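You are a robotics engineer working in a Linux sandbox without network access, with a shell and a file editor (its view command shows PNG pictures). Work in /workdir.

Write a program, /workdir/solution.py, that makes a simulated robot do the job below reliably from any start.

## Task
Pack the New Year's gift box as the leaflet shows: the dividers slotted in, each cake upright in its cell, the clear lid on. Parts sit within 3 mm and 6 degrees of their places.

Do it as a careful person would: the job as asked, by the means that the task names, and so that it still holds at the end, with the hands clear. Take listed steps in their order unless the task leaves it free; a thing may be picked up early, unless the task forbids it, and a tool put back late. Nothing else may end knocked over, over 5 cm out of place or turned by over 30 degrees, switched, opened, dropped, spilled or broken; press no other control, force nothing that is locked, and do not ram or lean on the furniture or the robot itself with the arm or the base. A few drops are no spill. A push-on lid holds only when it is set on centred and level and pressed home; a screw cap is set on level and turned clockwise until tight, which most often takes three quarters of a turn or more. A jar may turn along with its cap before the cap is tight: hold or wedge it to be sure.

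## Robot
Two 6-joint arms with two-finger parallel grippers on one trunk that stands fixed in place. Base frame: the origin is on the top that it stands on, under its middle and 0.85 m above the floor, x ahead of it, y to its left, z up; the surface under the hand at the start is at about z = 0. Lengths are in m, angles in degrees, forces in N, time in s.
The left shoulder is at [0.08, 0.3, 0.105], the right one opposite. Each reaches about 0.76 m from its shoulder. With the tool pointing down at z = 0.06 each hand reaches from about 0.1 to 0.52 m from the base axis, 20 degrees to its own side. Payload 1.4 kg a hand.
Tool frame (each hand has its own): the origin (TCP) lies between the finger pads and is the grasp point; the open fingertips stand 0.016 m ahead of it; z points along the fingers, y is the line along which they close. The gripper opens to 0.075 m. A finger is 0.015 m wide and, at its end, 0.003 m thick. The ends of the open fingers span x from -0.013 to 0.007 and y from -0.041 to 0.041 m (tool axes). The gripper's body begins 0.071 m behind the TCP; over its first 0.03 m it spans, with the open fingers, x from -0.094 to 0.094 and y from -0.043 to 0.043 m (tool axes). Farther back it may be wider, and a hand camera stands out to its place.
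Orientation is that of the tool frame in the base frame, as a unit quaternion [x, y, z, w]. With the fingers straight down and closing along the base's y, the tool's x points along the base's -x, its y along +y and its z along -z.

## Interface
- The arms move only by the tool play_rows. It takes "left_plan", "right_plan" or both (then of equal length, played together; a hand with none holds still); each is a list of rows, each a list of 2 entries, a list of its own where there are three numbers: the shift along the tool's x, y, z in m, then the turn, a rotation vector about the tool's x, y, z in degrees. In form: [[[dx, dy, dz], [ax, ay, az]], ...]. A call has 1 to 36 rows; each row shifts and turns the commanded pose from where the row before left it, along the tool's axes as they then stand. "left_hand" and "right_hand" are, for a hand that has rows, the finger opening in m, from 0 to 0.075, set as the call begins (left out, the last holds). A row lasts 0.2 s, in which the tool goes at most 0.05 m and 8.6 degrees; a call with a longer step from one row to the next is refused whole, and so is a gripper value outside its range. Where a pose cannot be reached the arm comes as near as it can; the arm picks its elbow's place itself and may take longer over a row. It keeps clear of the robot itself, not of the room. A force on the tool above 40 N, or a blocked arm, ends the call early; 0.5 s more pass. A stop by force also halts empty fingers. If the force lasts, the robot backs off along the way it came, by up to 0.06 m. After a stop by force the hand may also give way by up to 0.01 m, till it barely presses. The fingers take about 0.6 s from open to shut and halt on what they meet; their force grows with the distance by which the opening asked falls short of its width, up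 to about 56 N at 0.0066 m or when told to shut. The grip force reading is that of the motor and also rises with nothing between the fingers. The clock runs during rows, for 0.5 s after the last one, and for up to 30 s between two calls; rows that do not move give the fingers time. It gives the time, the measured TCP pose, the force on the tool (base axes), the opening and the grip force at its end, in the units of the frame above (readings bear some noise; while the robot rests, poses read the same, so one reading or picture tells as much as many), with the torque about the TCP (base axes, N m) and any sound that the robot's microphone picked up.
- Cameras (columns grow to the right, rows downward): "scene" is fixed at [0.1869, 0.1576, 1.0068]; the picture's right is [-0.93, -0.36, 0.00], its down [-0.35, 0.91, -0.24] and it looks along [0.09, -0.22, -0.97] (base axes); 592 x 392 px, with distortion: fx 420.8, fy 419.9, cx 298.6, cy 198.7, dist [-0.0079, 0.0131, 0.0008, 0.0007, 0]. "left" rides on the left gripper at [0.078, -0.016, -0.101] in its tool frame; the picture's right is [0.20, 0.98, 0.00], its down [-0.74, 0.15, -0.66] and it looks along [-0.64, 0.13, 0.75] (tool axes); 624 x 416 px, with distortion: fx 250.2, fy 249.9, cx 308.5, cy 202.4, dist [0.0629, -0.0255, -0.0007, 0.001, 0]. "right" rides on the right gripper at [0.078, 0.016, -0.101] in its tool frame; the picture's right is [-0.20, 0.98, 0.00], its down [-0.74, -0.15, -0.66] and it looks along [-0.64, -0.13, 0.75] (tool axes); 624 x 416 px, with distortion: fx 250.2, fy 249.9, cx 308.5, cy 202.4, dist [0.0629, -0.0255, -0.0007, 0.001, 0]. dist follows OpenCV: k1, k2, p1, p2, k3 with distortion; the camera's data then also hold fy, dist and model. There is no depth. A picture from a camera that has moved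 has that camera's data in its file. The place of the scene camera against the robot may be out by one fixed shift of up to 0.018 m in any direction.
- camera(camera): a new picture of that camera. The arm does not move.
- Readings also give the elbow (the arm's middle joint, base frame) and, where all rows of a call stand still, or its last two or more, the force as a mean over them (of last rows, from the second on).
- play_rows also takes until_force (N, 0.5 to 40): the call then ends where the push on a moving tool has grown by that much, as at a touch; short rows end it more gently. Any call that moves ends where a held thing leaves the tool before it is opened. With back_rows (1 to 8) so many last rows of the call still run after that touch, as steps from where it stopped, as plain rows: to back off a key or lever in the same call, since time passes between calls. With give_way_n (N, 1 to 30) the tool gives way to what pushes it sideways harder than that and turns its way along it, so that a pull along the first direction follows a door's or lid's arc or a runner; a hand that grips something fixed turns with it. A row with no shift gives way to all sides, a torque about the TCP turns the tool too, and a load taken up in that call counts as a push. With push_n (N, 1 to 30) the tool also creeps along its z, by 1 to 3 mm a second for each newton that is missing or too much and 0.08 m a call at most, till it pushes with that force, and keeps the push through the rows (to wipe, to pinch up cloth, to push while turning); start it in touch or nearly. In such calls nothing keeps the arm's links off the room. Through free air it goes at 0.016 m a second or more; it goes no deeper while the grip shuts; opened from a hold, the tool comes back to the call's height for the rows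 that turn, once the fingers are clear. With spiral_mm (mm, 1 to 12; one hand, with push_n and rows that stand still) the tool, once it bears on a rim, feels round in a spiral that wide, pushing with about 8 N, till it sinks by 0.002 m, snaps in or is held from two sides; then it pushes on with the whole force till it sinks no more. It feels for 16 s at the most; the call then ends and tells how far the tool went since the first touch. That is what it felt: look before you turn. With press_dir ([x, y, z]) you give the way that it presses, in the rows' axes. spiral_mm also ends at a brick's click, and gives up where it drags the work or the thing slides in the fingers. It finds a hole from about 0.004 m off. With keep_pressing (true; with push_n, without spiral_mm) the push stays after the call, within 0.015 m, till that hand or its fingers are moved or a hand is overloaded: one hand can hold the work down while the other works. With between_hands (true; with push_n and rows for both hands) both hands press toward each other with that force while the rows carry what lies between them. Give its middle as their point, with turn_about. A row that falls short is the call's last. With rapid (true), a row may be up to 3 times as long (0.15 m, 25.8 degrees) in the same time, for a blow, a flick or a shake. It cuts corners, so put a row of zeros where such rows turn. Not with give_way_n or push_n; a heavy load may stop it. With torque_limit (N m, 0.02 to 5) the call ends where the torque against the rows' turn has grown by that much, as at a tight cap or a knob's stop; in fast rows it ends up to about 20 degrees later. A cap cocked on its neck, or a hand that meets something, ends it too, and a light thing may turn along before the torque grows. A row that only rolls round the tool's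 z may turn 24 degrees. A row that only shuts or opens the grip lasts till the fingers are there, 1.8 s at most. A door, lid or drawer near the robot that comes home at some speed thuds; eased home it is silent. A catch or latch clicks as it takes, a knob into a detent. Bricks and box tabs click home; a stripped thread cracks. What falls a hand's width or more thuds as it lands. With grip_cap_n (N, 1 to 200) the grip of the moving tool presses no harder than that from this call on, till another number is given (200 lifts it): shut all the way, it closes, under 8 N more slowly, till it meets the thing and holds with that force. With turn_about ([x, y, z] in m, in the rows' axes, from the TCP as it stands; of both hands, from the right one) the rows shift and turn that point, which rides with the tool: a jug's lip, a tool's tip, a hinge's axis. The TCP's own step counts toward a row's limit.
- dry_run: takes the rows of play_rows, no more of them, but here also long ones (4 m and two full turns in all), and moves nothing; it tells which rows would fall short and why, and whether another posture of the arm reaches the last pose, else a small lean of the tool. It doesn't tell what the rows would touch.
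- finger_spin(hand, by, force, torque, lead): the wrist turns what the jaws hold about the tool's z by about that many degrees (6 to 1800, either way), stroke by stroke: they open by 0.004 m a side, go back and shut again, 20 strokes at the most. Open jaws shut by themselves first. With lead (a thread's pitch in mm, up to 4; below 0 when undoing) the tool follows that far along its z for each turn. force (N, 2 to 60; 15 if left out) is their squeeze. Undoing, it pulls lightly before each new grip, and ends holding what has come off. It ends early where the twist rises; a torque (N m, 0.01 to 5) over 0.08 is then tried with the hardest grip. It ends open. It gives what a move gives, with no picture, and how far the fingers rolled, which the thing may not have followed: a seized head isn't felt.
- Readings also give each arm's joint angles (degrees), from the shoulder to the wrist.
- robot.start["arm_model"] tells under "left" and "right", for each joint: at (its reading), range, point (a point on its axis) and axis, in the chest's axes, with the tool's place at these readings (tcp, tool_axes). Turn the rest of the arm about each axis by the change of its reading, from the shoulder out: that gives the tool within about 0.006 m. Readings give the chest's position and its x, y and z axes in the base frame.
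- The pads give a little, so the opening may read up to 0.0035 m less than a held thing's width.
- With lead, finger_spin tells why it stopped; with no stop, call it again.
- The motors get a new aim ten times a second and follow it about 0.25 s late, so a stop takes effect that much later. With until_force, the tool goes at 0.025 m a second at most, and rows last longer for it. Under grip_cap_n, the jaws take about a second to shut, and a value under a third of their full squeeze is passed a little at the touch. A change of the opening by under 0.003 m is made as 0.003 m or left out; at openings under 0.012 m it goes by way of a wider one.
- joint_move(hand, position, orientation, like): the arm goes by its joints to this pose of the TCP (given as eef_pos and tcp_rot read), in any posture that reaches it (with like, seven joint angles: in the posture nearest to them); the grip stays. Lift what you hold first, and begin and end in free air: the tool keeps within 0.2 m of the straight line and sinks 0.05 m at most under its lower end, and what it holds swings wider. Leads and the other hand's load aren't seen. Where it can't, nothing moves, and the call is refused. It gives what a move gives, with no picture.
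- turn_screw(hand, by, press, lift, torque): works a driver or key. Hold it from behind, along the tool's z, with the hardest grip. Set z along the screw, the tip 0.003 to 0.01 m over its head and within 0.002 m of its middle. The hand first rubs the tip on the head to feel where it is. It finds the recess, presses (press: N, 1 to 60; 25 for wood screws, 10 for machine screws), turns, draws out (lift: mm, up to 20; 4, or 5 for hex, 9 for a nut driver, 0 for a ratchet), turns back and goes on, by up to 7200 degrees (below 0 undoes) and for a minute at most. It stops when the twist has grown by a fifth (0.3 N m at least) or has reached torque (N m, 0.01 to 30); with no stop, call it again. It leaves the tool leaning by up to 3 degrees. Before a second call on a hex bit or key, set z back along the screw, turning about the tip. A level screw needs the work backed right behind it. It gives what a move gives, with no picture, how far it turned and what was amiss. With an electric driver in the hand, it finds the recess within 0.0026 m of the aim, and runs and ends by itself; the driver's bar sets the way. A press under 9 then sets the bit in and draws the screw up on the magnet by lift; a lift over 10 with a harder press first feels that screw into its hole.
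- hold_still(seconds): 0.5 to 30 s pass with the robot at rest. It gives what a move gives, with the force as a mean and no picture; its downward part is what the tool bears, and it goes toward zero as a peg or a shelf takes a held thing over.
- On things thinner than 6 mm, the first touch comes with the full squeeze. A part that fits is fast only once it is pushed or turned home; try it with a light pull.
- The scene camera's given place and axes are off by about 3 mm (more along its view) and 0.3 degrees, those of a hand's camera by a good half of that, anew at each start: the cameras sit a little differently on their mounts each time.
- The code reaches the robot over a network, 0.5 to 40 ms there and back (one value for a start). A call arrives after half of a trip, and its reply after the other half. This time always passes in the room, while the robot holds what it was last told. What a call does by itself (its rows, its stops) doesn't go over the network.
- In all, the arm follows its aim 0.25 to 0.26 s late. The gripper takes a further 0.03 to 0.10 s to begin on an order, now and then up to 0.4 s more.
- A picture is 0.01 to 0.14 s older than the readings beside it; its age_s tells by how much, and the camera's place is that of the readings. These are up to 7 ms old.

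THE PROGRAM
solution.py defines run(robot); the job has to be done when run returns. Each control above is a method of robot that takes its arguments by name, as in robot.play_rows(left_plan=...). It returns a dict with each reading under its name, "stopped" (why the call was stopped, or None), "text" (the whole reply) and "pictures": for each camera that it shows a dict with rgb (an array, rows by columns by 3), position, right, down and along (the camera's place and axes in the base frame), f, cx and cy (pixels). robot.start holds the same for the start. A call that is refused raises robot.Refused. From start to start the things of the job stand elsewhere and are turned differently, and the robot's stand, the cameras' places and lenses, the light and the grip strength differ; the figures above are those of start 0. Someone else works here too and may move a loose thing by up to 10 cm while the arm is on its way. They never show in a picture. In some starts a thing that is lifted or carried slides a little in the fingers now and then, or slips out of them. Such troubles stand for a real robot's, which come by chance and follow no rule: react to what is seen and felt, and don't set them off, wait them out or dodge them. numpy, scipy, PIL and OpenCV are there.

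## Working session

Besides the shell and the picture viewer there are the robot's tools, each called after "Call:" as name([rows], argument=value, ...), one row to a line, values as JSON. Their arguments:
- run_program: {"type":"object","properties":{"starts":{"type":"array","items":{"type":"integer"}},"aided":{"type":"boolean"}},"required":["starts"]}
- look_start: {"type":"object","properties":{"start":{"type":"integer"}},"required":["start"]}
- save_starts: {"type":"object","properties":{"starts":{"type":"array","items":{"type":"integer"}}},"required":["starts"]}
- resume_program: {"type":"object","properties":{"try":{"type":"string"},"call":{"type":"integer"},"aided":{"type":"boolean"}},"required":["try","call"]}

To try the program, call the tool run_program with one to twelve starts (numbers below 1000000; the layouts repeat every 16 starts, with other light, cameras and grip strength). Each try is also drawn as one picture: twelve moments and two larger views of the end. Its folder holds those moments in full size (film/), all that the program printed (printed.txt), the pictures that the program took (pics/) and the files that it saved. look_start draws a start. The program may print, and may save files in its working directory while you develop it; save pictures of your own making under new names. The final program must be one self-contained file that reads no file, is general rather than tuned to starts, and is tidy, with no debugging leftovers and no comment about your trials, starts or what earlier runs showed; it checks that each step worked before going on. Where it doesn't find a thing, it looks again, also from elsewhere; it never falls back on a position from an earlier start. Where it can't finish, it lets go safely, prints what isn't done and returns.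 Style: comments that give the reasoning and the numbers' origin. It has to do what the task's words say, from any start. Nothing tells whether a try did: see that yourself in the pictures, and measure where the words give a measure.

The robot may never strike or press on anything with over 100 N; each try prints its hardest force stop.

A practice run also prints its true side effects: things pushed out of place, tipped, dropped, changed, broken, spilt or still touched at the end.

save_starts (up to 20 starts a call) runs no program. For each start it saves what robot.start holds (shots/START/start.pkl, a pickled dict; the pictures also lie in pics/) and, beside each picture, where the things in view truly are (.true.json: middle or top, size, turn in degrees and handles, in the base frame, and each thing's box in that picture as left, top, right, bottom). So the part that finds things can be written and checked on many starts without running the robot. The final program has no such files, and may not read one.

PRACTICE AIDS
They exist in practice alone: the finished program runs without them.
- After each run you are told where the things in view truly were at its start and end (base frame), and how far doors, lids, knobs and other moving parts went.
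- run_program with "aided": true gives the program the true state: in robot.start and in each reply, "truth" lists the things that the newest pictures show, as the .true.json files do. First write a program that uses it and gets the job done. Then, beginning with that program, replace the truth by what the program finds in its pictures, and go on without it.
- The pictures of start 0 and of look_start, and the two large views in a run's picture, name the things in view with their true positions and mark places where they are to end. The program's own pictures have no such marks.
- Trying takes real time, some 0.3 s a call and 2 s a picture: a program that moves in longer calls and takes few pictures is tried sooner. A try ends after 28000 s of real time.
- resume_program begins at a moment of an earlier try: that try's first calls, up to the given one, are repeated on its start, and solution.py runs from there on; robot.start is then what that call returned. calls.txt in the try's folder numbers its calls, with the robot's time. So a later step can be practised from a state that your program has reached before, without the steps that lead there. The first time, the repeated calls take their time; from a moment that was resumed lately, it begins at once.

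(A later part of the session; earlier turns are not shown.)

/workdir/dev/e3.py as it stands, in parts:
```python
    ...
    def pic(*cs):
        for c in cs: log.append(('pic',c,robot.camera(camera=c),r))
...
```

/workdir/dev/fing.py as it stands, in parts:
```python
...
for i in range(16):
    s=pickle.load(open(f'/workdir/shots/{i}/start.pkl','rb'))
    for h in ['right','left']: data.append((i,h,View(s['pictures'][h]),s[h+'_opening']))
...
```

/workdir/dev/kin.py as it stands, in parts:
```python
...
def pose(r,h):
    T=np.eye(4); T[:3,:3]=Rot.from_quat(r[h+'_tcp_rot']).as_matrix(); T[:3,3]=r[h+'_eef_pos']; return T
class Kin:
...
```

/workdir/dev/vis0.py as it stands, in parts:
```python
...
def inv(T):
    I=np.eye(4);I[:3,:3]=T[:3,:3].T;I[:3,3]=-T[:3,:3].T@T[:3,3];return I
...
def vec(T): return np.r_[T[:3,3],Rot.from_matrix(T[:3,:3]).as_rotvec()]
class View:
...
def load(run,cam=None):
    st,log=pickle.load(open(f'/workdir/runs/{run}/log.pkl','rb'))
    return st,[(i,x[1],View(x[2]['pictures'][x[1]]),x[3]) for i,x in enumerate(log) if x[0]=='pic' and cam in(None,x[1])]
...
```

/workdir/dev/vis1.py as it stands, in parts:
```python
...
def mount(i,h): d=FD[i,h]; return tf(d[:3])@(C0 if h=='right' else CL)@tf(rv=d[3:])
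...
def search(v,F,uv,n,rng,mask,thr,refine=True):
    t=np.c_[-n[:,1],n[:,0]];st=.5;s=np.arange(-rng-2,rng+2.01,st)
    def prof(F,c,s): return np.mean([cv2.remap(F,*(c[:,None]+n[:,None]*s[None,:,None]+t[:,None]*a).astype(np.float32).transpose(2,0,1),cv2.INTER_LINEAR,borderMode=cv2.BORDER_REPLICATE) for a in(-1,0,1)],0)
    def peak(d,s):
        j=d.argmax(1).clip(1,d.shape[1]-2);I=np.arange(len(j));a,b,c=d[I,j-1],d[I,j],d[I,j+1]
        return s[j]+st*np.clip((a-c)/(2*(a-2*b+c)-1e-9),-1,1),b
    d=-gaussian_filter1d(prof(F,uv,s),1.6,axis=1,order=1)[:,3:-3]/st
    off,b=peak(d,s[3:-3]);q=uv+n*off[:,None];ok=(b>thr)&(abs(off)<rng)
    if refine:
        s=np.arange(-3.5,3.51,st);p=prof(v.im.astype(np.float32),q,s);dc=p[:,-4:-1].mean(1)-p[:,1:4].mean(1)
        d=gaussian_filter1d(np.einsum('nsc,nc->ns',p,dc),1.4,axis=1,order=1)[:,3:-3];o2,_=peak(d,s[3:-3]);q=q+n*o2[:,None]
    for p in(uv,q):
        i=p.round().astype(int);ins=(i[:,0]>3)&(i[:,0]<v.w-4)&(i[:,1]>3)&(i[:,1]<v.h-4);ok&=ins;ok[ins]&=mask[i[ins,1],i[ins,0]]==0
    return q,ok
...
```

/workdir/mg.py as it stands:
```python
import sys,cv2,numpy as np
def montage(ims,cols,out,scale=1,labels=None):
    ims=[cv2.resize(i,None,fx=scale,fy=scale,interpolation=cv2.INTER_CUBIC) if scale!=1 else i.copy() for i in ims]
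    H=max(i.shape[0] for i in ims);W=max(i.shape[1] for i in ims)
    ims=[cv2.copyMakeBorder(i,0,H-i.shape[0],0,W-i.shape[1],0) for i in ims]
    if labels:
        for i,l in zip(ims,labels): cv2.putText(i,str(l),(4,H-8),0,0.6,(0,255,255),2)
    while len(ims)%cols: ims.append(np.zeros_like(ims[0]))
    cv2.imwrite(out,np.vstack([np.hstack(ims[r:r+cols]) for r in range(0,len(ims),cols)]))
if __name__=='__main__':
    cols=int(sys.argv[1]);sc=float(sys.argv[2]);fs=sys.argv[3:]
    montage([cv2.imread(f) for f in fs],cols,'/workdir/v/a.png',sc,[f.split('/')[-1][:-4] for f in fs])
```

View /workdir/v/b.png

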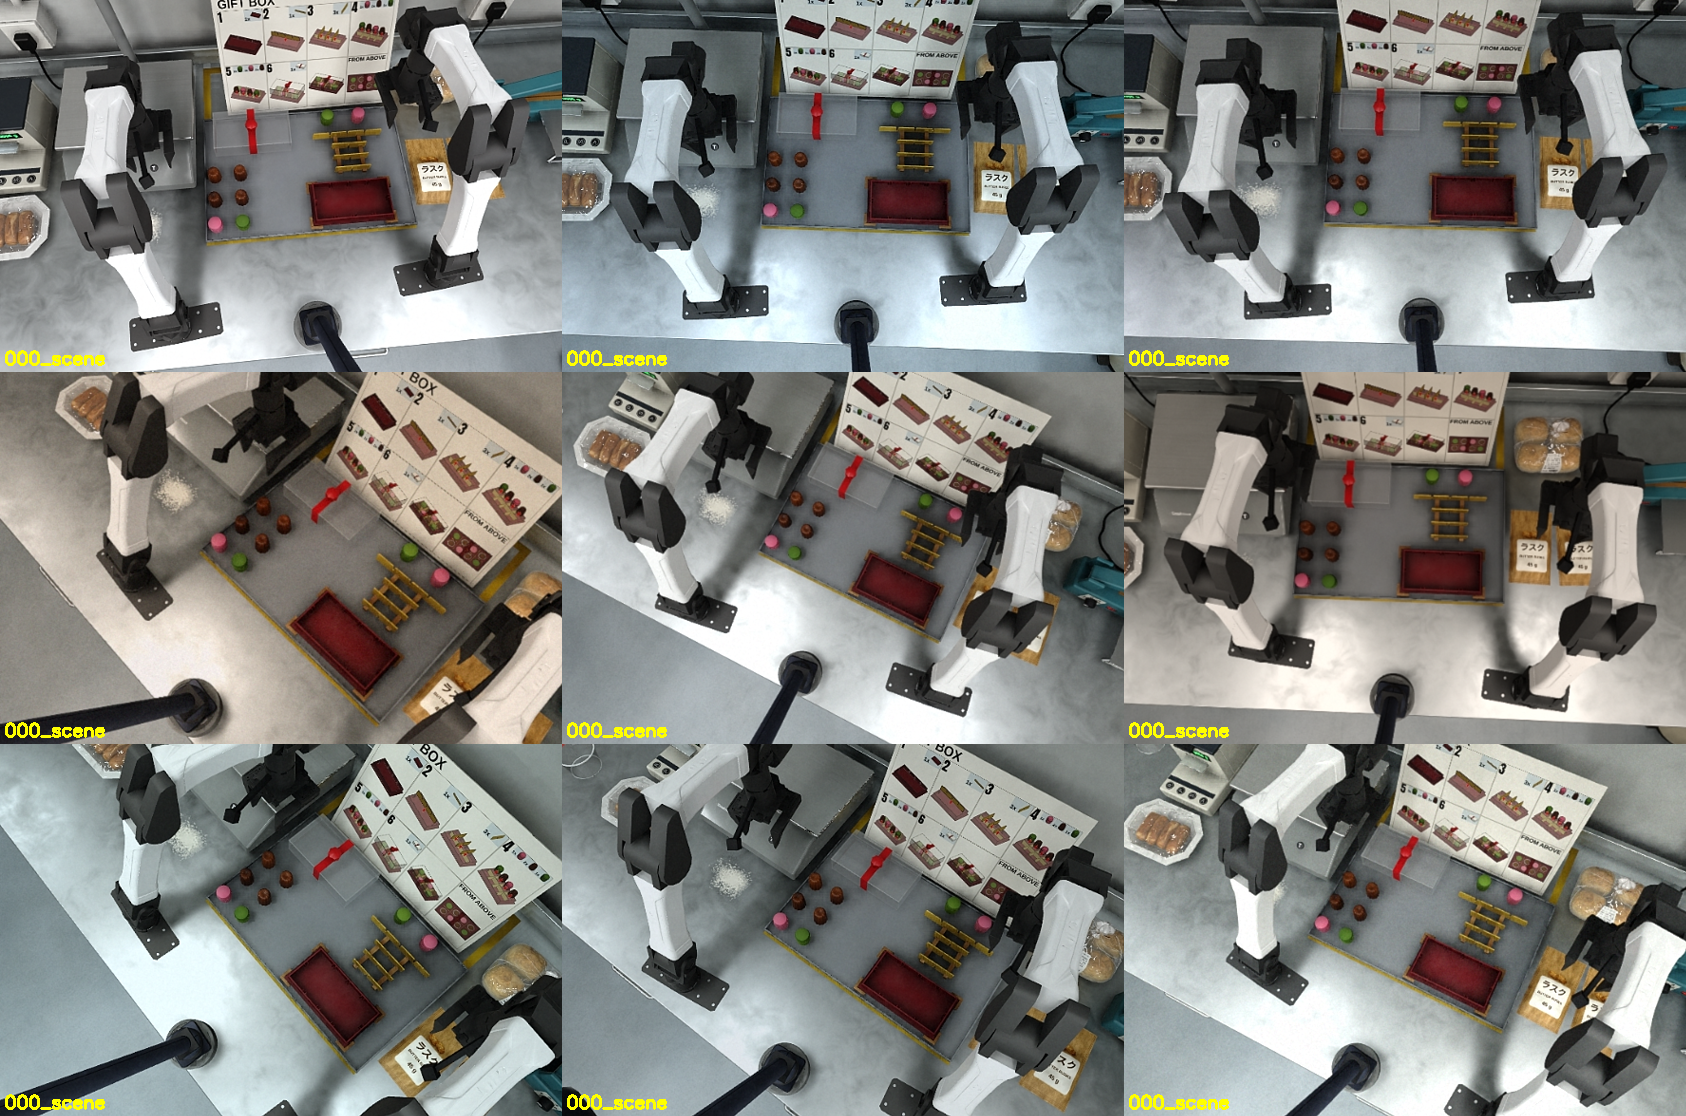

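View /workdir/v/a.png

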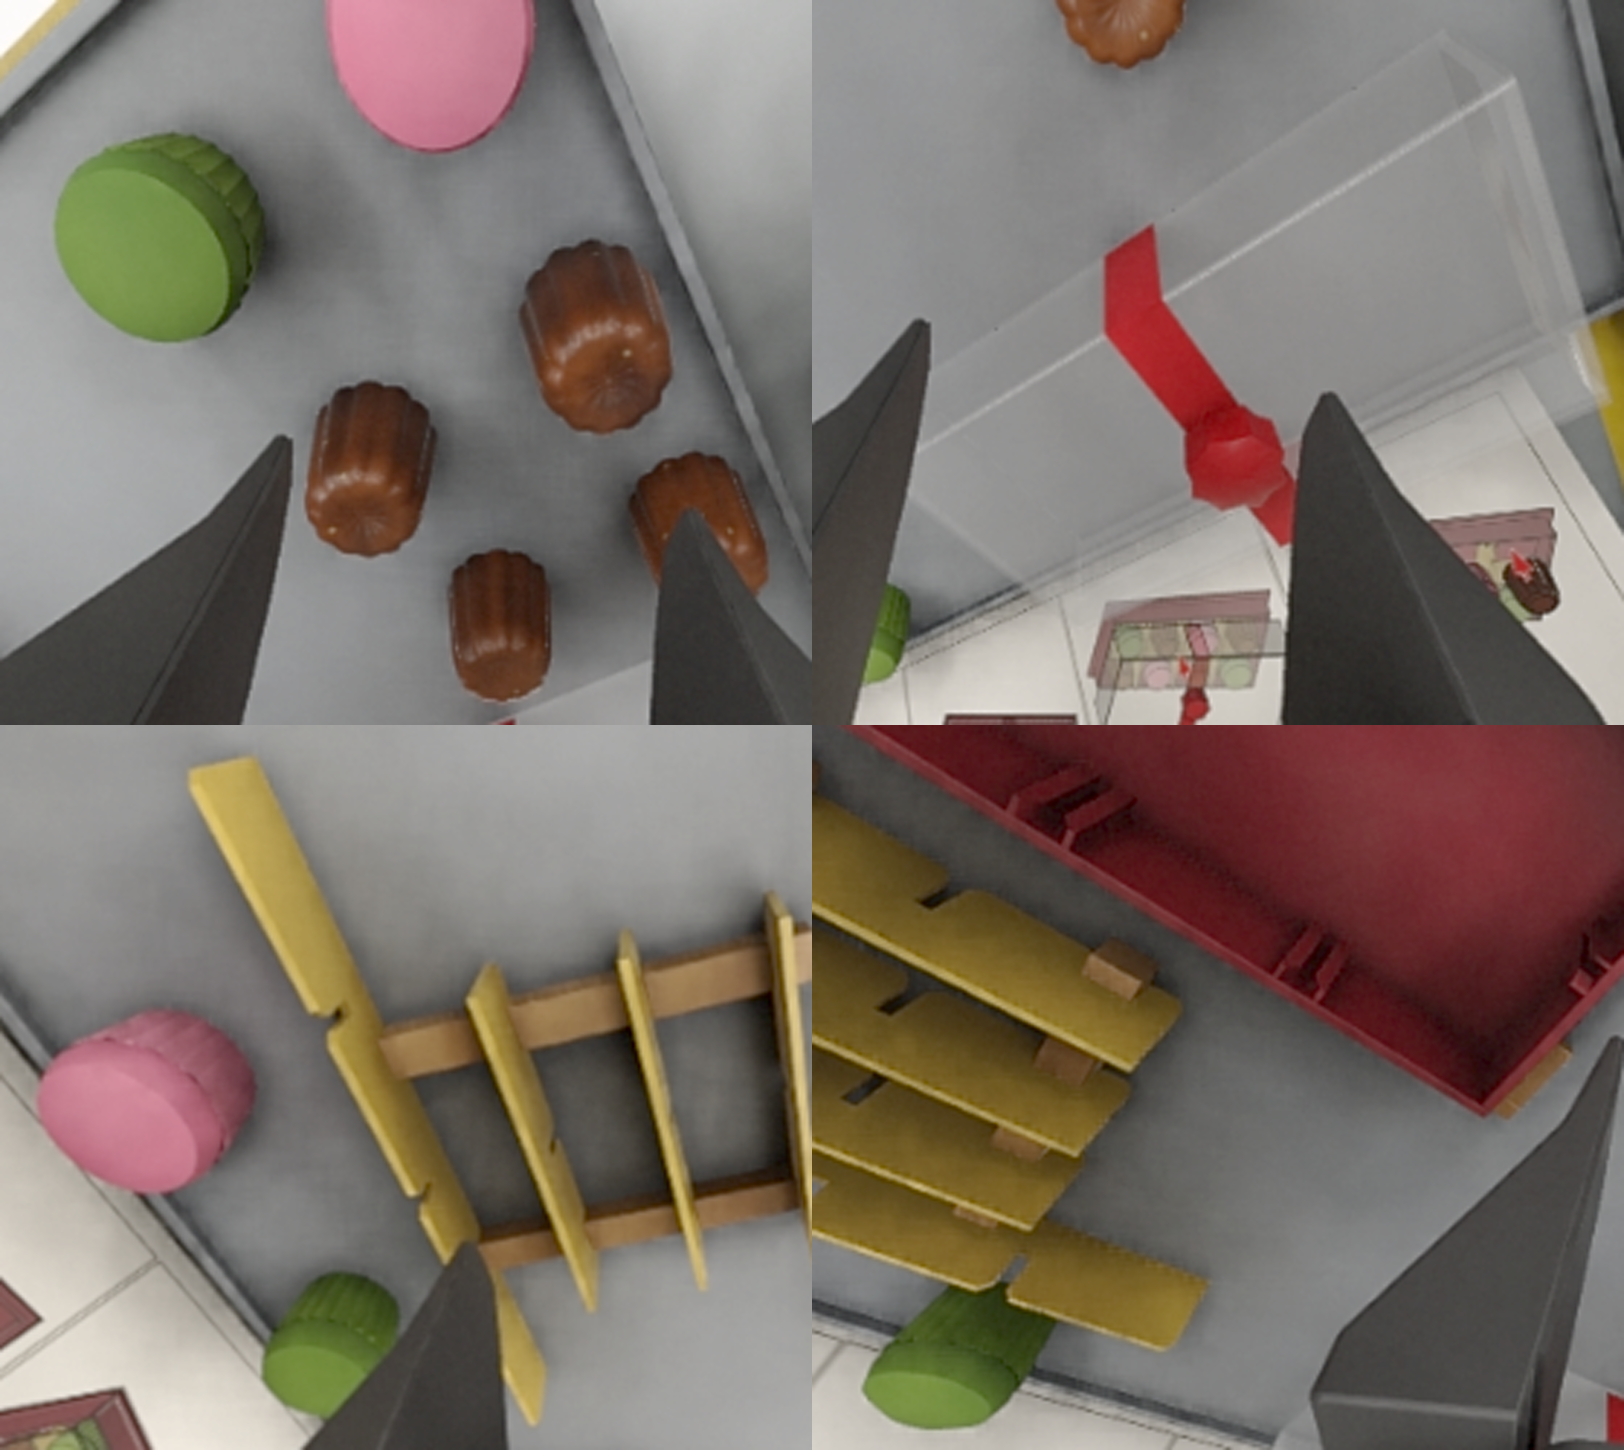

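```bash
cd /workdir/dev && df -h /workdir | tail -1; ls ../runs/005_start0 ../runs/005_start0/pics | head -14; cat > t.py <<'E'
from vis1 import *
import json
st,log=pickle.load(open('/workdir/runs/005_start0/log.pkl','rb'))
x=[x for x in log if x[0]=='pic'][0];print({k:v for k,v in x[2]['pictures']['right'].items() if k!='rgb'})
import glob;f=sorted(glob.glob('/workdir/runs/005_start0/pics/*right.png'));print(f[:3],[abs(cv2.imread(g)[:,:,::-1].astype(int)-x[2]['pictures']['right']['rgb']).max() for g in f[:3]])
for h in('right','left'):
    M=np.array([vec(inv(pose(s,h))@View(s['pictures'][h]).T) for s in [pickle.load(open(f'../shots/{i}/start.pkl','rb')) for i in range(16)]])*([1000]*3+[57.3]*3)
    print(h,M.mean(0),M.std(0))
S={}
for i in range(16):
    s=pickle.load(open(f'../shots/{i}/start.pkl','rb'))
    for cam in('scene','left','right'):
        v=View(s['pictures'][cam]);im=cv2.GaussianBlur(v.im.astype(np.float32),(0,0),.8)
        for t in json.load(open(f'../shots/{i}/pics/000_{cam}.true.json'))['things']:
            if 'size' not in t or cam!='scene': continue
            l,tp,r,b=t['box'];c=im[(tp+b)//2-1:(tp+b)//2+2,(l+r)//2-1:(l+r)//2+2].reshape(-1,3)
            R,G,B=c.T;sat=np.hypot(R-G,G-B)/(R+G+B+30);j=np.argsort(sat)[-3]
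            S.setdefault(t['name'],[]).append((np.degrees(np.arctan2(G-B,R-G))[j],sat[j],(R+G+B)[j]/3))
for k,a in S.items(): print(k,np.percentile(a,[5,50,95],0).T.round(2).tolist())
E
python3 t.py
```

```text
/dev/vda        252G  1.9G   80G   3% /
../runs/005_start0:
calls.txt
film
film.png
log.pkl
pics
printed.txt
solution.py

../runs/005_start0/pics:
000_left.json
000_left.png
000_right.json
000_right.png
{'position': array([ 0.21, -0.15,  0.2 ]), 'right': array([0.36, 0.93, 0.05]), 'down': array([ 0.69, -0.31,  0.66]), 'along': array([ 0.63, -0.2 , -0.75]), 'f': 250.2, 'cx': 308.5, 'cy': 202.4, 'fy': 249.9, 'dist': array([ 0.06, -0.03, -0.  ,  0.  ,  0.  ]), 'model': 'radial', 'age_s': 0.104}
['/workdir/runs/005_start0/pics/000_right.png', '/workdir/runs/005_start0/pics/007_right.png', '/workdir/runs/005_start0/pics/010_right.png'] [np.int64(255), np.int64(0), np.int64(25)]
right [  77.74   15.28 -100.25  -29.51  -36.21   96.8 ] [0.19 0.17 0.18 0.06 0.06 0.07]
left [  78.66  -15.92 -101.08  -34.33  -27.99   74.71] [0.18 0.17 0.15 0.08 0.07 0.07]Traceback (most recent call last):
  File "/workdir/dev/t.py", line 16, in <module>
    l,tp,r,b=t['box'];c=im[(tp+b)//2-1:(tp+b)//2+2,(l+r)//2-1:(l+r)//2+2].reshape(-1,3)
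             ~^^^^^^^
KeyError: 'box'
```

```bash
cd /workdir/dev && sed -i "s/if 'size' not in t or/if 'size' not in t or 'box' not in t or/" t.py && python3 t.py | tail -9; cat ../runs/005_start0/calls.txt | head -12; ls ../runs/005_start0/pics | sed -n 1,16p | tr '\n' ' '; cat ../runs/005_start0/pics/007_right.json
```

```text
long divider [[57.56, 61.22, 65.45], [0.2, 0.24, 0.28], [31.97, 51.47, 73.0]]
short divider [[59.99, 63.13, 65.93], [0.18, 0.23, 0.28], [40.35, 61.81, 79.01]]
green tea cake [[108.01, 111.94, 114.43], [0.29, 0.3, 0.33], [59.44, 77.62, 101.5]]
canele [[19.82, 21.88, 24.64], [0.24, 0.27, 0.31], [29.54, 45.15, 60.13]]
strawberry cake [[-15.17, -14.34, -13.78], [0.23, 0.24, 0.27], [107.83, 130.13, 158.36]]
gift box lid [[-18.7, -1.34, -0.31], [0.06, 0.55, 0.68], [43.71, 56.47, 103.79]]
rusk pouch [[-76.38, 44.94, 53.12], [0.01, 0.03, 0.05], [70.12, 153.44, 221.4]]
gift box [[-4.18, -4.18, -4.18], [0.39, 0.39, 0.39], [54.08, 54.08, 54.08]]
shop scale [[-69.1, 78.55, 154.79], [0.0, 0.01, 0.03], [9.65, 13.53, 152.15]]
1 1.9 s play_rows
2 2.8 s play_rows
3 3.7 s play_rows
4 4.4 s play_rows
5 5.1 s play_rows
6 5.1 s camera
7 5.8 s play_rows
8 6.5 s play_rows
9 6.5 s camera
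10 7.3 s play_rows
11 8.0 s play_rows
12 8.0 s camera
000_left.json 000_left.png 000_right.json 000_right.png 000_scene.json 000_scene.png 007_right.json 007_right.png 010_right.json 010_right.png 013_right.json 013_right.png 016_right.json 016_right.png 020_right.json 020_right.png {"position": [0.2134, -0.1511, 0.198], "right": [0.3644, 0.9296, 0.0544], "down": [0.6889, -0.3085, 0.6559], "along": [0.6265, -0.2016, -0.7529], "f": 250.2, "cx": 308.5, "cy": 202.4, "fy": 249.9, "dist": [0.0629, -0.0255, -0.0007, 0.001, 0], "model": "radial", "age_s": 0.104}
```

```bash
mkdir -p /workdir/src && cd /workdir/src && cat > p1.py <<'E'
"""Pack the New Year's gift box: long divider, short dividers, cakes, lid.

The scene camera tells roughly where things are.  The joint readings are off by
up to 2 cm and 6 degrees, so each arm learns its own error from what its hand
camera sees of the box, and every grasp and every placing is aimed from close
by, by fitting the outlines of the things to that camera's picture.

Lengths are in mm and angles in degrees throughout; only the calls to the robot
are in m.  A pose is a 4 x 4 matrix.  A thing's frame lies in the middle of its
foot, with z up.
"""
import cv2
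import numpy as np
from scipy.ndimage import gaussian_filter1d
from scipy.spatial.transform import Rotation


class Unfinished(Exception):
    """The job cannot be carried on."""


# ---------------------------------------------------------------- geometry

def rigid(shift=(0, 0, 0), turn=(0, 0, 0)):
    """The pose with this shift and this rotation vector."""
    pose = np.eye(4)
    pose[:3, :3] = cv2.Rodrigues(np.radians(np.array(turn, float)))[0]
    pose[:3, 3] = shift
    return pose


def nudge(six):
    return rigid(six[:3], six[3:])


def six_of(pose):
    """Shift and rotation vector of a pose: the inverse of nudge."""
    turn = Rotation.from_matrix(pose[:3, :3]).as_rotvec(degrees=True)
    return np.r_[pose[:3, 3], turn]


def inverse(pose):
    back = np.eye(4)
    back[:3, :3] = pose[:3, :3].T
    back[:3, 3] = -pose[:3, :3].T @ pose[:3, 3]
    return back


def moved(pose, points):
    return np.asarray(points, float) @ pose[:3, :3].T + pose[:3, 3]


def upright(place, yaw=0.0):
    return rigid(place, (0, 0, yaw))


def raised(pose, height):
    return rigid((0, 0, height)) @ pose


def yaw_of(pose):
    return np.degrees(np.arctan2(pose[1, 0], pose[0, 0]))


def wrapped(angle, period=360):
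    return (angle + period / 2) % period - period / 2


def spread(*sigmas):
    """The covariance of independent errors of these sizes."""
    return np.diag(np.square(np.array(sigmas, float)))


def slopes(function, at, step=1e-3):
    """The value of a vector function and its derivatives, by differences."""
    value = function(at)
    columns = [function(at + step * unit) - value for unit in np.eye(len(at))]
    return value, np.array(columns).T / step


def dots(start, end, pitch=4.0):
    """Points about pitch apart along a line, without its two ends."""
    start, end = np.array(start, float), np.array(end, float)
    count = max(1, round(np.linalg.norm(end - start) / pitch))
    return start + np.outer((np.arange(count) + 0.5) / count, end - start)


def prism(face, depth, pitch=4.0):
    """Points along the edges of a flat polygon swept through the vector depth."""
    face = np.array(face, float)
    points = [face, face + depth]
    for corner, following in zip(face, np.roll(face, -1, 0)):
        side = dots(corner, following, pitch)
        points += [side, side + depth, dots(corner, corner + depth, pitch)]
    return np.vstack(points)


def rectangle(half_x, half_y, z):
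    return np.array([(half_x, half_y, z), (-half_x, half_y, z),
                     (-half_x, -half_y, z), (half_x, -half_y, z)], float)


def lathe(profile):
    """Points on a round body, from (radius, z) pairs up its side."""
    profile = np.array(profile, float)
    rings = np.vstack([profile] + [dots(a, b) for a, b in zip(profile, profile[1:])])
    angles = np.radians(np.arange(0, 360, 6))
    return np.array([(r * np.cos(a), r * np.sin(a), z) for r, z in rings for a in angles])


E
cat > p2.py <<'E'
# ---------------------------------------------------------------- pictures

# Colours in the plane of (R - G, G - B) / brightness, read off the pictures:
# the hue, the distances from it at which the likeness starts to fall and is
# gone, and the saturations between which the likeness rises from 0 to 1.
COLOURS = {
    "box": (-4, 12, 22, 0.02, 0.20),
    "ribbon": (-2, 10, 20, 0.30, 0.55),
    "gold": (68, 14, 24, 0.02, 0.18),
    "green": (114, 14, 28, 0.02, 0.24),
    "pink": (-19, 7, 12, 0.02, 0.17),
    "brown": (23, 9, 17, 0.02, 0.20),
}


class Picture:
    """One camera picture, with its lens and the camera's reported pose."""

    def __init__(self, data):
        rgb = np.array(data["rgb"], np.float32)
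        # Tray, counter and gripper are grey: they give the camera's colour cast.
        high, low = rgb.max(2), rgb.min(2)
        grey = rgb[(high - low < 0.25 * high) & (low > 30) & (high < 240)]
        if len(grey):
            rgb /= np.median(grey / grey.mean(1, keepdims=True), 0)
        self.rgb = rgb
        self.rows, self.columns = rgb.shape[:2]
        red, green, blue = cv2.GaussianBlur(rgb, (0, 0), 0.7).transpose(2, 0, 1)
        total = red + green + blue + 30  # the 30 calms the grain of dark parts
        self.hue = np.degrees(np.arctan2(green - blue, red - green))
        self.saturation = np.hypot(red - green, green - blue) / total
        self.light = np.log(rgb.max(2) + 15)
        self.focal = np.array([data["f"], data.get("fy", data["f"])])
        self.centre = np.array([data["cx"], data["cy"]])
        self.distortion = np.array(data.get("dist", np.zeros(5)))
        axes = np.array([data["right"], data["down"], data["along"]]).T
        self.pose = rigid(1000 * np.array(data["position"]),
                          Rotation.from_matrix(axes).as_rotvec(degrees=True))
        self.hidden = np.zeros(rgb.shape[:2], np.uint8)
        self.likenesses = {}

    def likeness(self, colour):
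        """For each pixel, from 0 to 1, how much it has this colour."""
        if colour not in self.likenesses:
            hue, near, far, pale, full = COLOURS[colour]
            by_hue = (far - abs(wrapped(self.hue - hue))) / (far - near)
            by_saturation = (self.saturation - pale) / (full - pale)
            self.likenesses[colour] = by_hue.clip(0, 1) * by_saturation.clip(0, 1)
        return self.likenesses[colour]

    def project(self, points):
        """Pixels of points that are given in the camera's frame."""
        depth = np.maximum(points[..., 2], 10)
        x, y = points[..., 0] / depth, points[..., 1] / depth
        k1, k2, p1, p2, k3 = self.distortion
        r2 = np.minimum(x * x + y * y, 2.6)  # the lens model ends at the corners
        radial = 1 + r2 * (k1 + r2 * (k2 + r2 * k3))
        bent = [x * radial + 2 * p1 * x * y + p2 * (r2 + 2 * x * x),
                y * radial + 2 * p2 * x * y + p1 * (r2 + 2 * y * y)]
        return np.stack(bent, -1) * self.focal + self.centre

    def normals(self, points, tangents):
        """Pixels of points on edges, and the edges' unit normals there."""
        pixels = self.project(points)
        along = self.project(points + 0.1 * tangents) - pixels
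        along /= np.linalg.norm(along, axis=1, keepdims=True) + 1e-12
        return pixels, np.c_[along[:, 1], -along[:, 0]]

    def covering(self, pieces, margin=2):
        """A mask of what convex pieces (camera frame) cover, margin px wider."""
        mask = np.zeros_like(self.hidden)
        for piece in pieces:
            pixels = self.project(piece).clip(-3000, 3000).round().astype(np.int32)
            cv2.fillConvexPoly(mask, cv2.convexHull(pixels), 1)
        return cv2.dilate(mask, np.ones((2 * margin + 1,) * 2, np.uint8))

    def shows(self, pixels, hidden):
        """Which pixels lie in the picture and outside the mask hidden."""
        u, v = pixels.round().astype(int).T
        inside = (u > 3) & (u < self.columns - 4) & (v > 3) & (v < self.rows - 4)
        inside[inside] = hidden[v[inside], u[inside]] == 0
        return inside

    def find_edges(self, field, pixels, normals, span, least):
        """Seek along each normal, within span px, where field falls most steeply.

        Returns the places, and whether it falls by at least least per px there.
        """
        def steepest(profiles, steps):
            fall = -2 * gaussian_filter1d(profiles, 1.5, axis=1, order=1)
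            # Of two edges that are alike, the nearer one is the likelier.
            ranked = fall * (1 - 0.3 * np.square(steps / steps[-1]))
            best = 3 + ranked[:, 3:-3].argmax(1)
            before, at, after = (fall[np.arange(len(best)), best + k] for k in (-1, 0, 1))
            vertex = (before - after) / (2 * (before - 2 * at + after) - 1e-9)
            return steps[best] + 0.5 * vertex.clip(-1, 1), at

        def across(image, middles, steps):
            lines = middles[:, None] + normals[:, None] * steps[:, None]
            aside = normals[:, None, ::-1] * (-1, 1)
            return np.mean([sampled(image, lines + k * aside) for k in (-1, 0, 1)], 0)

        steps = np.arange(-span - 2, span + 2.01, 0.5)
        offset, fall = steepest(across(field, pixels, steps), steps)
        found = pixels + normals * offset[:, None]
        if span < 5:
            # A likeness places an edge to a pixel only; the step in the plain
            # colours, from just inside to just outside, places it to a fifth.
            steps = np.arange(-3.5, 3.51, 0.5)
            colours = across(self.rgb, found, steps)
            change = colours[:, 1:4].mean(1) - colours[:, -4:-1].mean(1)
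            finer, _ = steepest(np.einsum("nsc,nc->ns", colours, change), steps)
            found = found + normals * finer[:, None]
        return found, (fall > least) & (abs(offset) < span)


def sampled(image, pixels):
    return cv2.remap(image, pixels.astype(np.float32), None, cv2.INTER_LINEAR,
                     borderMode=cv2.BORDER_REPLICATE)


# ---------------------------------------------------------------- shapes

class Shape:
    """A body of one colour, as convex pieces given by points on their edges."""

    def __init__(self, colour, pieces):
        self.colour = colour
        self.pieces = pieces
        self.points = np.vstack(pieces)

    def seen_from(self, pose):
        return [moved(pose, piece) for piece in self.pieces]

    def outline(self, picture, pose):
        """The points on the outline at pose (camera frame), their pixels and normals."""
        flats, hulls = [], []
        for piece in self.seen_from(pose):
            flat = piece[:, :2] / np.maximum(piece[:, 2:], 10)
            corners = flat[cv2.convexHull(flat.astype(np.float32), returnPoints=False)[:, 0]]
            sides = np.roll(corners, -1, 0) - corners
            sides /= np.linalg.norm(sides, axis=1, keepdims=True) + 1e-12
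            outward = np.c_[sides[:, 1], -sides[:, 0]]
            flats.append(flat)
            hulls.append((outward, (outward * corners).sum(1)))
        points, tangents = [], []
        for piece, flat, (outward, reach) in zip(self.pieces, flats, hulls):
            beyond = flat @ outward.T - reach
            on_hull = beyond.max(1) > -1e-4
            normal = outward[beyond.argmax(1)][on_hull]
            # An edge is part of the outline if no piece lies 2 px outside of it.
            probes = flat[on_hull] + normal * 2 / picture.focal
            free = np.all([(probes @ n.T - d).max(1) > 0 for n, d in hulls], 0)
            points.append(piece[on_hull][free])
            tangents.append(normal[free] @ [(0, 1, 0), (-1, 0, 0)])
        points = np.vstack(points)
        return points, *picture.normals(moved(pose, points), np.vstack(tangents))

    def edge_sets(self, picture, pose, span):
        """What to seek: (points, pixels, normals, field, least fall per px)."""
        yield *self.outline(picture, pose), picture.likeness(self.colour), 0.08


class BoxShape(Shape):
    """The box: walls 3 thick and 27 high on a flange, 181 x 93 over the walls."""

    def __init__(self):
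        super().__init__("box", [prism(rectangle(46.5, 90.5, 5.5), (0, 0, 21.5)),
                                 prism(rectangle(52.1, 96.1, 0), (0, 0, 5.5))])
        corners = rectangle(43.5, 87.5, 27)
        sides = [dots(a, b)[1:-1] for a, b in zip(corners, np.roll(corners, -1, 0))]
        self.inner = np.vstack(sides)
        self.inner_along = np.vstack([np.gradient(side, axis=0) / 4 for side in sides])

    def edge_sets(self, picture, pose, span):
        points, pixels, normals = self.outline(picture, pose)
        # Wooden brackets, 25 long, cover the flange at its corners.
        bare = (points[:, 2] > 26) | (abs(points[:, 0]) < 28) | (abs(points[:, 1]) < 70)
        yield points[bare], pixels[bare], normals[bare], picture.likeness("box"), 0.08
        if span < 5:
            # The walls' top is a light band.  Its inner edge can be told from
            # the outer one where the band is over 3 px wide.
            along = self.inner_along
            pixels, normals = picture.normals(moved(pose, self.inner), along @ pose[:3, :3].T)
            outer = picture.project(moved(pose, self.inner + 3 * np.cross(along, (0, 0, 1))))
            wide = ((pixels - outer) * normals).sum(1) > 3
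            yield self.inner[wide], pixels[wide], normals[wide], picture.light, 0.04


class FingerShape:
    """The edges of the wide open fingers that their own camera sees against the room."""

    # Ends of those edges in the tool frame, with y counted from the finger's
    # inner face; measured in the hand cameras' pictures.
    TIP, KNEE, ROOT = (6.81, 2.81, 15.89), (6.99, 7.45, -11.1), (6.89, 25.42, -54)
    BACK = (3.99, 0.31, 17.38), (-6.59, -0.4, 13.54), (-49, 2.14, -33.89)

    def __init__(self, mount):
        edges = [(self.KNEE, self.TIP), (self.ROOT, self.KNEE), self.BACK[:2], self.BACK[1:]]
        points, tangents = [], []
        for side in (1, -1):
            for start, end in edges:
                line = (dots(start, end, 3.5)[1:-1] + (0, 37.5, 0)) * (1, side, 1)
                along = np.subtract(start, end) * (side, 1, side)
                points.append(line)
                tangents.append(np.tile(along / np.linalg.norm(along), (len(line), 1)))
        # Kept in the frame of the reported camera, whose error is what is fitted.
        self.points = moved(inverse(mount), np.vstack(points))
        self.tangents = np.vstack(tangents) @ mount[:3, :3]

    def edge_sets(self, picture, pose, span):
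        edges = picture.normals(moved(pose, self.points), self.tangents @ pose[:3, :3].T)
        yield self.points, *edges, -picture.light, 0.05


def divider_shape(length):
    """A card 27 high and 2 thick along x, its lower corners cut off."""
    end = length / 2
    face = [(end, -1, 27), (-end, -1, 27), (-end, -1, 3), (2 - end, -1, 0),
            (end - 2, -1, 0), (end, -1, 3)]
    return Shape("gold", [prism(face, (0, 2, 0), 2.5)])


def cup_cake_shape(colour):
    return Shape(colour, [lathe([(14, 0), (16.4, 27), (15.5, 38)])])


def lid_shape():
    """The lid is clear; what shows is the ribbon round its middle, and the bow."""
    top = prism(rectangle(51.5, 7, 51.7), (0, 0, 0.3))
    sides = [prism(rectangle(0.15, 7, 0) + (x, 0, 0), (0, 0, 52)) for x in (-51.5, 51.5)]
    bow = lathe([(10, 52), (12, 58), (10, 64), (5, 66)])
    return Shape("ribbon", [top, *sides, bow])


BOX = BoxShape()


class Fit:
    """The pose (camera frame) at which a shape's edges best meet a picture's.

    guess and covariance, the latter for a nudge in the shape's own frame, say
    what was known before.  The edges are first sought as far off as that
    allows, then in ever narrower spans.  Results: pose, change (the nudge from
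    guess), covariance, due (edge points that should show), met (those that
    do, within a pixel).
    """

    def __init__(self, picture, shape, guess, covariance, hidden=0):
        hidden = picture.hidden | hidden
        self.change, self.covariance = np.zeros(6), covariance
        self.pose, self.due, self.met = guess, 0, 0
        prior = np.linalg.inv(covariance)
        sample = shape.points[::len(shape.points) // 20]
        _, motion = slopes(lambda x: picture.project(moved(guess @ nudge(x), sample)).ravel(),
                           self.change)
        doubt = np.sqrt(np.percentile(np.sum(motion @ covariance * motion, 1), 75))
        for span in [s for s in (30, 16, 8) if s < 4 * doubt] + [4, 2.5, 2]:
            points, normals, found, due = self.measure(picture, shape, span, hidden)
            if len(points) < 6:
                self.met = 0
                return

            def misses(change):
                pixels = picture.project(moved(guess @ nudge(change), points))
                return ((pixels - found) * normals).sum(1)

            # Single points are good to 0.2 px, but err alike along an edge, so
            # each counts as 1 px.  Cauchy weights fade out the wrong ones.
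            scale = max(0.5, span / 4)
            for _ in range(4):
                miss, slope = slopes(misses, self.change)
                weighted = slope.T / (4 * (scale ** 2 + miss ** 2))
                self.covariance = np.linalg.inv(weighted @ slope + prior)
                self.change = self.change - self.covariance @ (weighted @ miss + prior @ self.change)
            self.pose = guess @ nudge(self.change)
            self.due, self.met = due, int(np.sum(abs(misses(self.change)) < 1))

    def measure(self, picture, shape, span, hidden):
        parts, due = [(np.zeros((0, 3)), np.zeros((0, 2)), np.zeros((0, 2)))], 0
        for points, pixels, normals, field, least in shape.edge_sets(picture, self.pose, span):
            shown = picture.shows(pixels, hidden)
            due += shown.sum()
            if shown.any():
                found, clear = picture.find_edges(field, pixels[shown], normals[shown], span, least)
                clear &= picture.shows(found, hidden)
                parts.append((points[shown][clear], normals[shown][clear], found[clear]))
        return *(np.vstack(part) for part in zip(*parts)), due

    def good(self, count, share):
        return self.met >= max(count, share * self.due)


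E
cd /workdir && cat > dev/lib.py <<'E'
import sys,pickle,json,glob,os
sys.path.insert(0,'/workdir')
from mg import montage
for f in os.environ.get('PARTS','p1 p2 p3 p4 p5').split():
    if os.path.exists(f'/workdir/src/{f}.py'): exec(compile(open(f'/workdir/src/{f}.py').read(),f'/workdir/src/{f}.py','exec'))
np.set_printoptions(precision=2,suppress=True,linewidth=200)
def draw(pic,items=(),box=None,s=1.5,gam=.65):
    x0,y0,x1,y1=box or (0,0,pic.columns,pic.rows)
    im=((pic.rgb[y0:y1,x0:x1,::-1].clip(0,255)/255.)**gam*255).astype(np.uint8);im=cv2.resize(im,None,fx=s,fy=s,interpolation=cv2.INTER_CUBIC)
    for P,col in items:
        for p in P: cv2.circle(im,tuple(np.round(((np.array(p)-[x0,y0]+.5)*s-.5)*16).astype(int).clip(-10**6,10**6).tolist()),14,col,-1,16,4)
    return im
def marks(pic,shape,pose,hidden=0):
    out=[];hidden=pic.hidden|hidden
    for P,uv,n,F,l in shape.edge_sets(pic,pose,2):
        k=pic.shows(uv,hidden)
        if not k.any(): continue
        f,ok=pic.find_edges(F,uv[k],n[k],2,l);ok&=abs(((f-uv[k])*n[k]).sum(1))<1
        out+=[(uv[k][ok],(0,255,0)),(uv[k][~ok],(255,255,0))]
    return out
def start(i): return pickle.load(open(f'/workdir/shots/{i}/start.pkl','rb'))
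def truth(i):
    T={}
    for c in('scene','left','right'):
        for t in json.load(open(f'/workdir/shots/{i}/pics/000_{c}.true.json'))['things']:
            if 'size' in t: T[t['name'],tuple(t['centre'])]=t
    return list(T.values())
def tool_of(r,h): return rigid(1000*np.array(r[h+'_eef_pos']),Rotation.from_quat(r[h+'_tcp_rot']).as_rotvec(degrees=True))
E
cd dev && cat > t.py <<'E'
from lib import *
import time
FG,FD=pickle.load(open('fing.pkl','rb'))
t=time.time();ims=[]
for i in range(16):
  s=start(i)
  for h in('right','left'):
    p=Picture(s['pictures'][h]);M=inverse(tool_of(s,h))@p.pose;sh=FingerShape(M)
    f=Fit(p,sh,np.eye(4),spread(2,2,2,.17,.17,.17));C=M@inverse(f.pose)
    c0=np.array([77.8,15.4,-100.2]) if h=='right' else np.array([78.6,-16.1,-101.1])
    print(i,h,f.met,f.due,C[:3,3]-c0,FD[i,h][:3]*1000,np.sqrt(np.diag(f.covariance)))
    if i<2: ims.append(draw(p,marks(p,sh,f.pose),(100,130,540,340),1.8))
print(time.time()-t);montage(ims,2,'../v/a.png')
E
python3 t.py
```

```text
0 right 64 68 [-3.45  1.16  1.96] [-3.53  1.24  2.16] [0.42 0.32 0.38 0.15 0.16 0.12]
0 left 64 68 [ 0.34  0.75 -0.2 ] [ 0.42  0.79 -0.09] [0.42 0.33 0.4  0.15 0.16 0.12]
1 right 67 68 [ 0.86  1.31 -0.35] [ 1.22  0.77 -0.58] [0.41 0.32 0.4  0.15 0.16 0.12]
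1 left 67 68 [ 0.25  1.25 -1.21] [ 0.54  1.35 -1.21] [0.42 0.32 0.4  0.15 0.16 0.12]
2 right 64 68 [ 0.97 -0.4   1.24] [ 1.   -0.35  1.21] [0.41 0.33 0.41 0.15 0.16 0.12]
2 left 68 68 [ 0.09 -1.1   3.85] [-0.07 -1.34  4.  ] [0.41 0.32 0.39 0.15 0.15 0.12]
3 right 65 68 [ 1.72  1.34 -2.97] [ 1.65  1.22 -2.93] [0.41 0.33 0.43 0.15 0.16 0.12]
3 left 67 68 [ 0.28  1.72 -1.22] [-0.04  1.67 -1.46] [0.42 0.33 0.42 0.15 0.16 0.12]
4 right 59 68 [ 0.67  1.82 -1.04] [ 0.69  1.84 -1.05] [0.42 0.33 0.41 0.15 0.16 0.12]
4 left 68 68 [-0.45  0.6   2.37] [-0.4   0.7   2.51] [0.42 0.33 0.39 0.15 0.16 0.12]
5 right 59 68 [ 2.39  1.22 -0.35] [ 2.35  1.3  -0.29] [0.42 0.34 0.44 0.15 0.16 0.13]
5 left 68 68 [-1.57  0.06  0.24] [-1.72 -0.39  0.47] [0.42 0.33 0.4  0.15 0.16 0.12]
6 right 64 68 [ 1.26  0.71 -1.69] [ 1.44  0.89 -1.72] [0.41 0.33 0.41 0.15 0.16 0.12]
6 left 67 68 [-0.96  0.4   0.19] [-0.95  0.18  0.25] [0.42 0.32 0.4  0.15 0.16 0.12]
7 right 66 68 [ 3.25 -0.15 -0.27] [ 3.16 -0.09 -0.47] [0.41 0.32 0.4  0.15 0.15 0.12]
7 left 68 68 [-0.48 -0.71  3.45] [-0.58 -0.64  3.6 ] [0.41 0.32 0.39 0.15 0.15 0.12]
8 right 61 68 [ 2.29 -0.03 -0.94] [ 2.23 -0.33 -0.72] [0.41 0.33 0.41 0.15 0.16 0.12]
8 left 68 68 [ 0.17 -0.23 -0.55] [ 0.14 -0.04 -0.43] [0.42 0.32 0.39 0.15 0.16 0.12]
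9 right 63 68 [-0.13  0.35 -0.01] [-0.1   0.56  0.15] [0.41 0.33 0.41 0.15 0.16 0.12]
9 left 67 68 [-1.45  1.55  0.95] [-1.42  1.44  1.04] [0.42 0.32 0.39 0.15 0.16 0.12]
10 right 62 68 [ 0.13  1.3  -1.91] [ 0.29  1.5  -2.05] [0.42 0.33 0.41 0.15 0.16 0.12]
10 left 67 68 [ 0.35  0.04 -0.92] [ 0.56  0.01 -1.13] [0.42 0.33 0.42 0.15 0.16 0.12]
11 right 64 68 [-0.96 -0.27  0.25] [-0.77 -0.18  0.29] [0.42 0.33 0.4  0.15 0.16 0.12]
11 left 68 68 [ 1.54 -1.2  -0.92] [ 1.63 -1.62 -1.33] [0.42 0.34 0.43 0.15 0.16 0.13]
12 right 63 68 [-0.79  1.89  2.29] [-0.73  2.18  2.23] [0.41 0.32 0.4  0.15 0.16 0.12]
12 left 68 68 [ 3.06 -0.58 -3.07] [ 3.01 -0.84 -3.47] [0.41 0.33 0.42 0.15 0.16 0.12]
13 right 63 68 [-0.81  1.33  1.85] [-0.94  1.48  1.93] [0.42 0.33 0.4  0.15 0.16 0.12]
13 left 67 68 [ 3.03  0.42 -2.66] [ 2.95  0.26 -2.6 ] [0.41 0.33 0.43 0.15 0.16 0.12]
14 right 57 68 [-0.78 -1.16  1.61] [-0.9  -0.83  1.63] [0.42 0.33 0.42 0.15 0.16 0.12]
14 left 66 68 [-0.27 -0.21 -0.05] [-0.29 -0.17 -0.27] [0.42 0.33 0.41 0.15 0.16 0.12]
15 right 60 68 [ 1.4   3.17 -0.58] [ 1.66  3.   -0.86] [0.41 0.33 0.42 0.15 0.16 0.12]
15 left 68 68 [-2.26  0.95  1.62] [-2.29  0.88  1.29] [0.42 0.32 0.39 0.15 0.16 0.12]
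1.712524175643921
```

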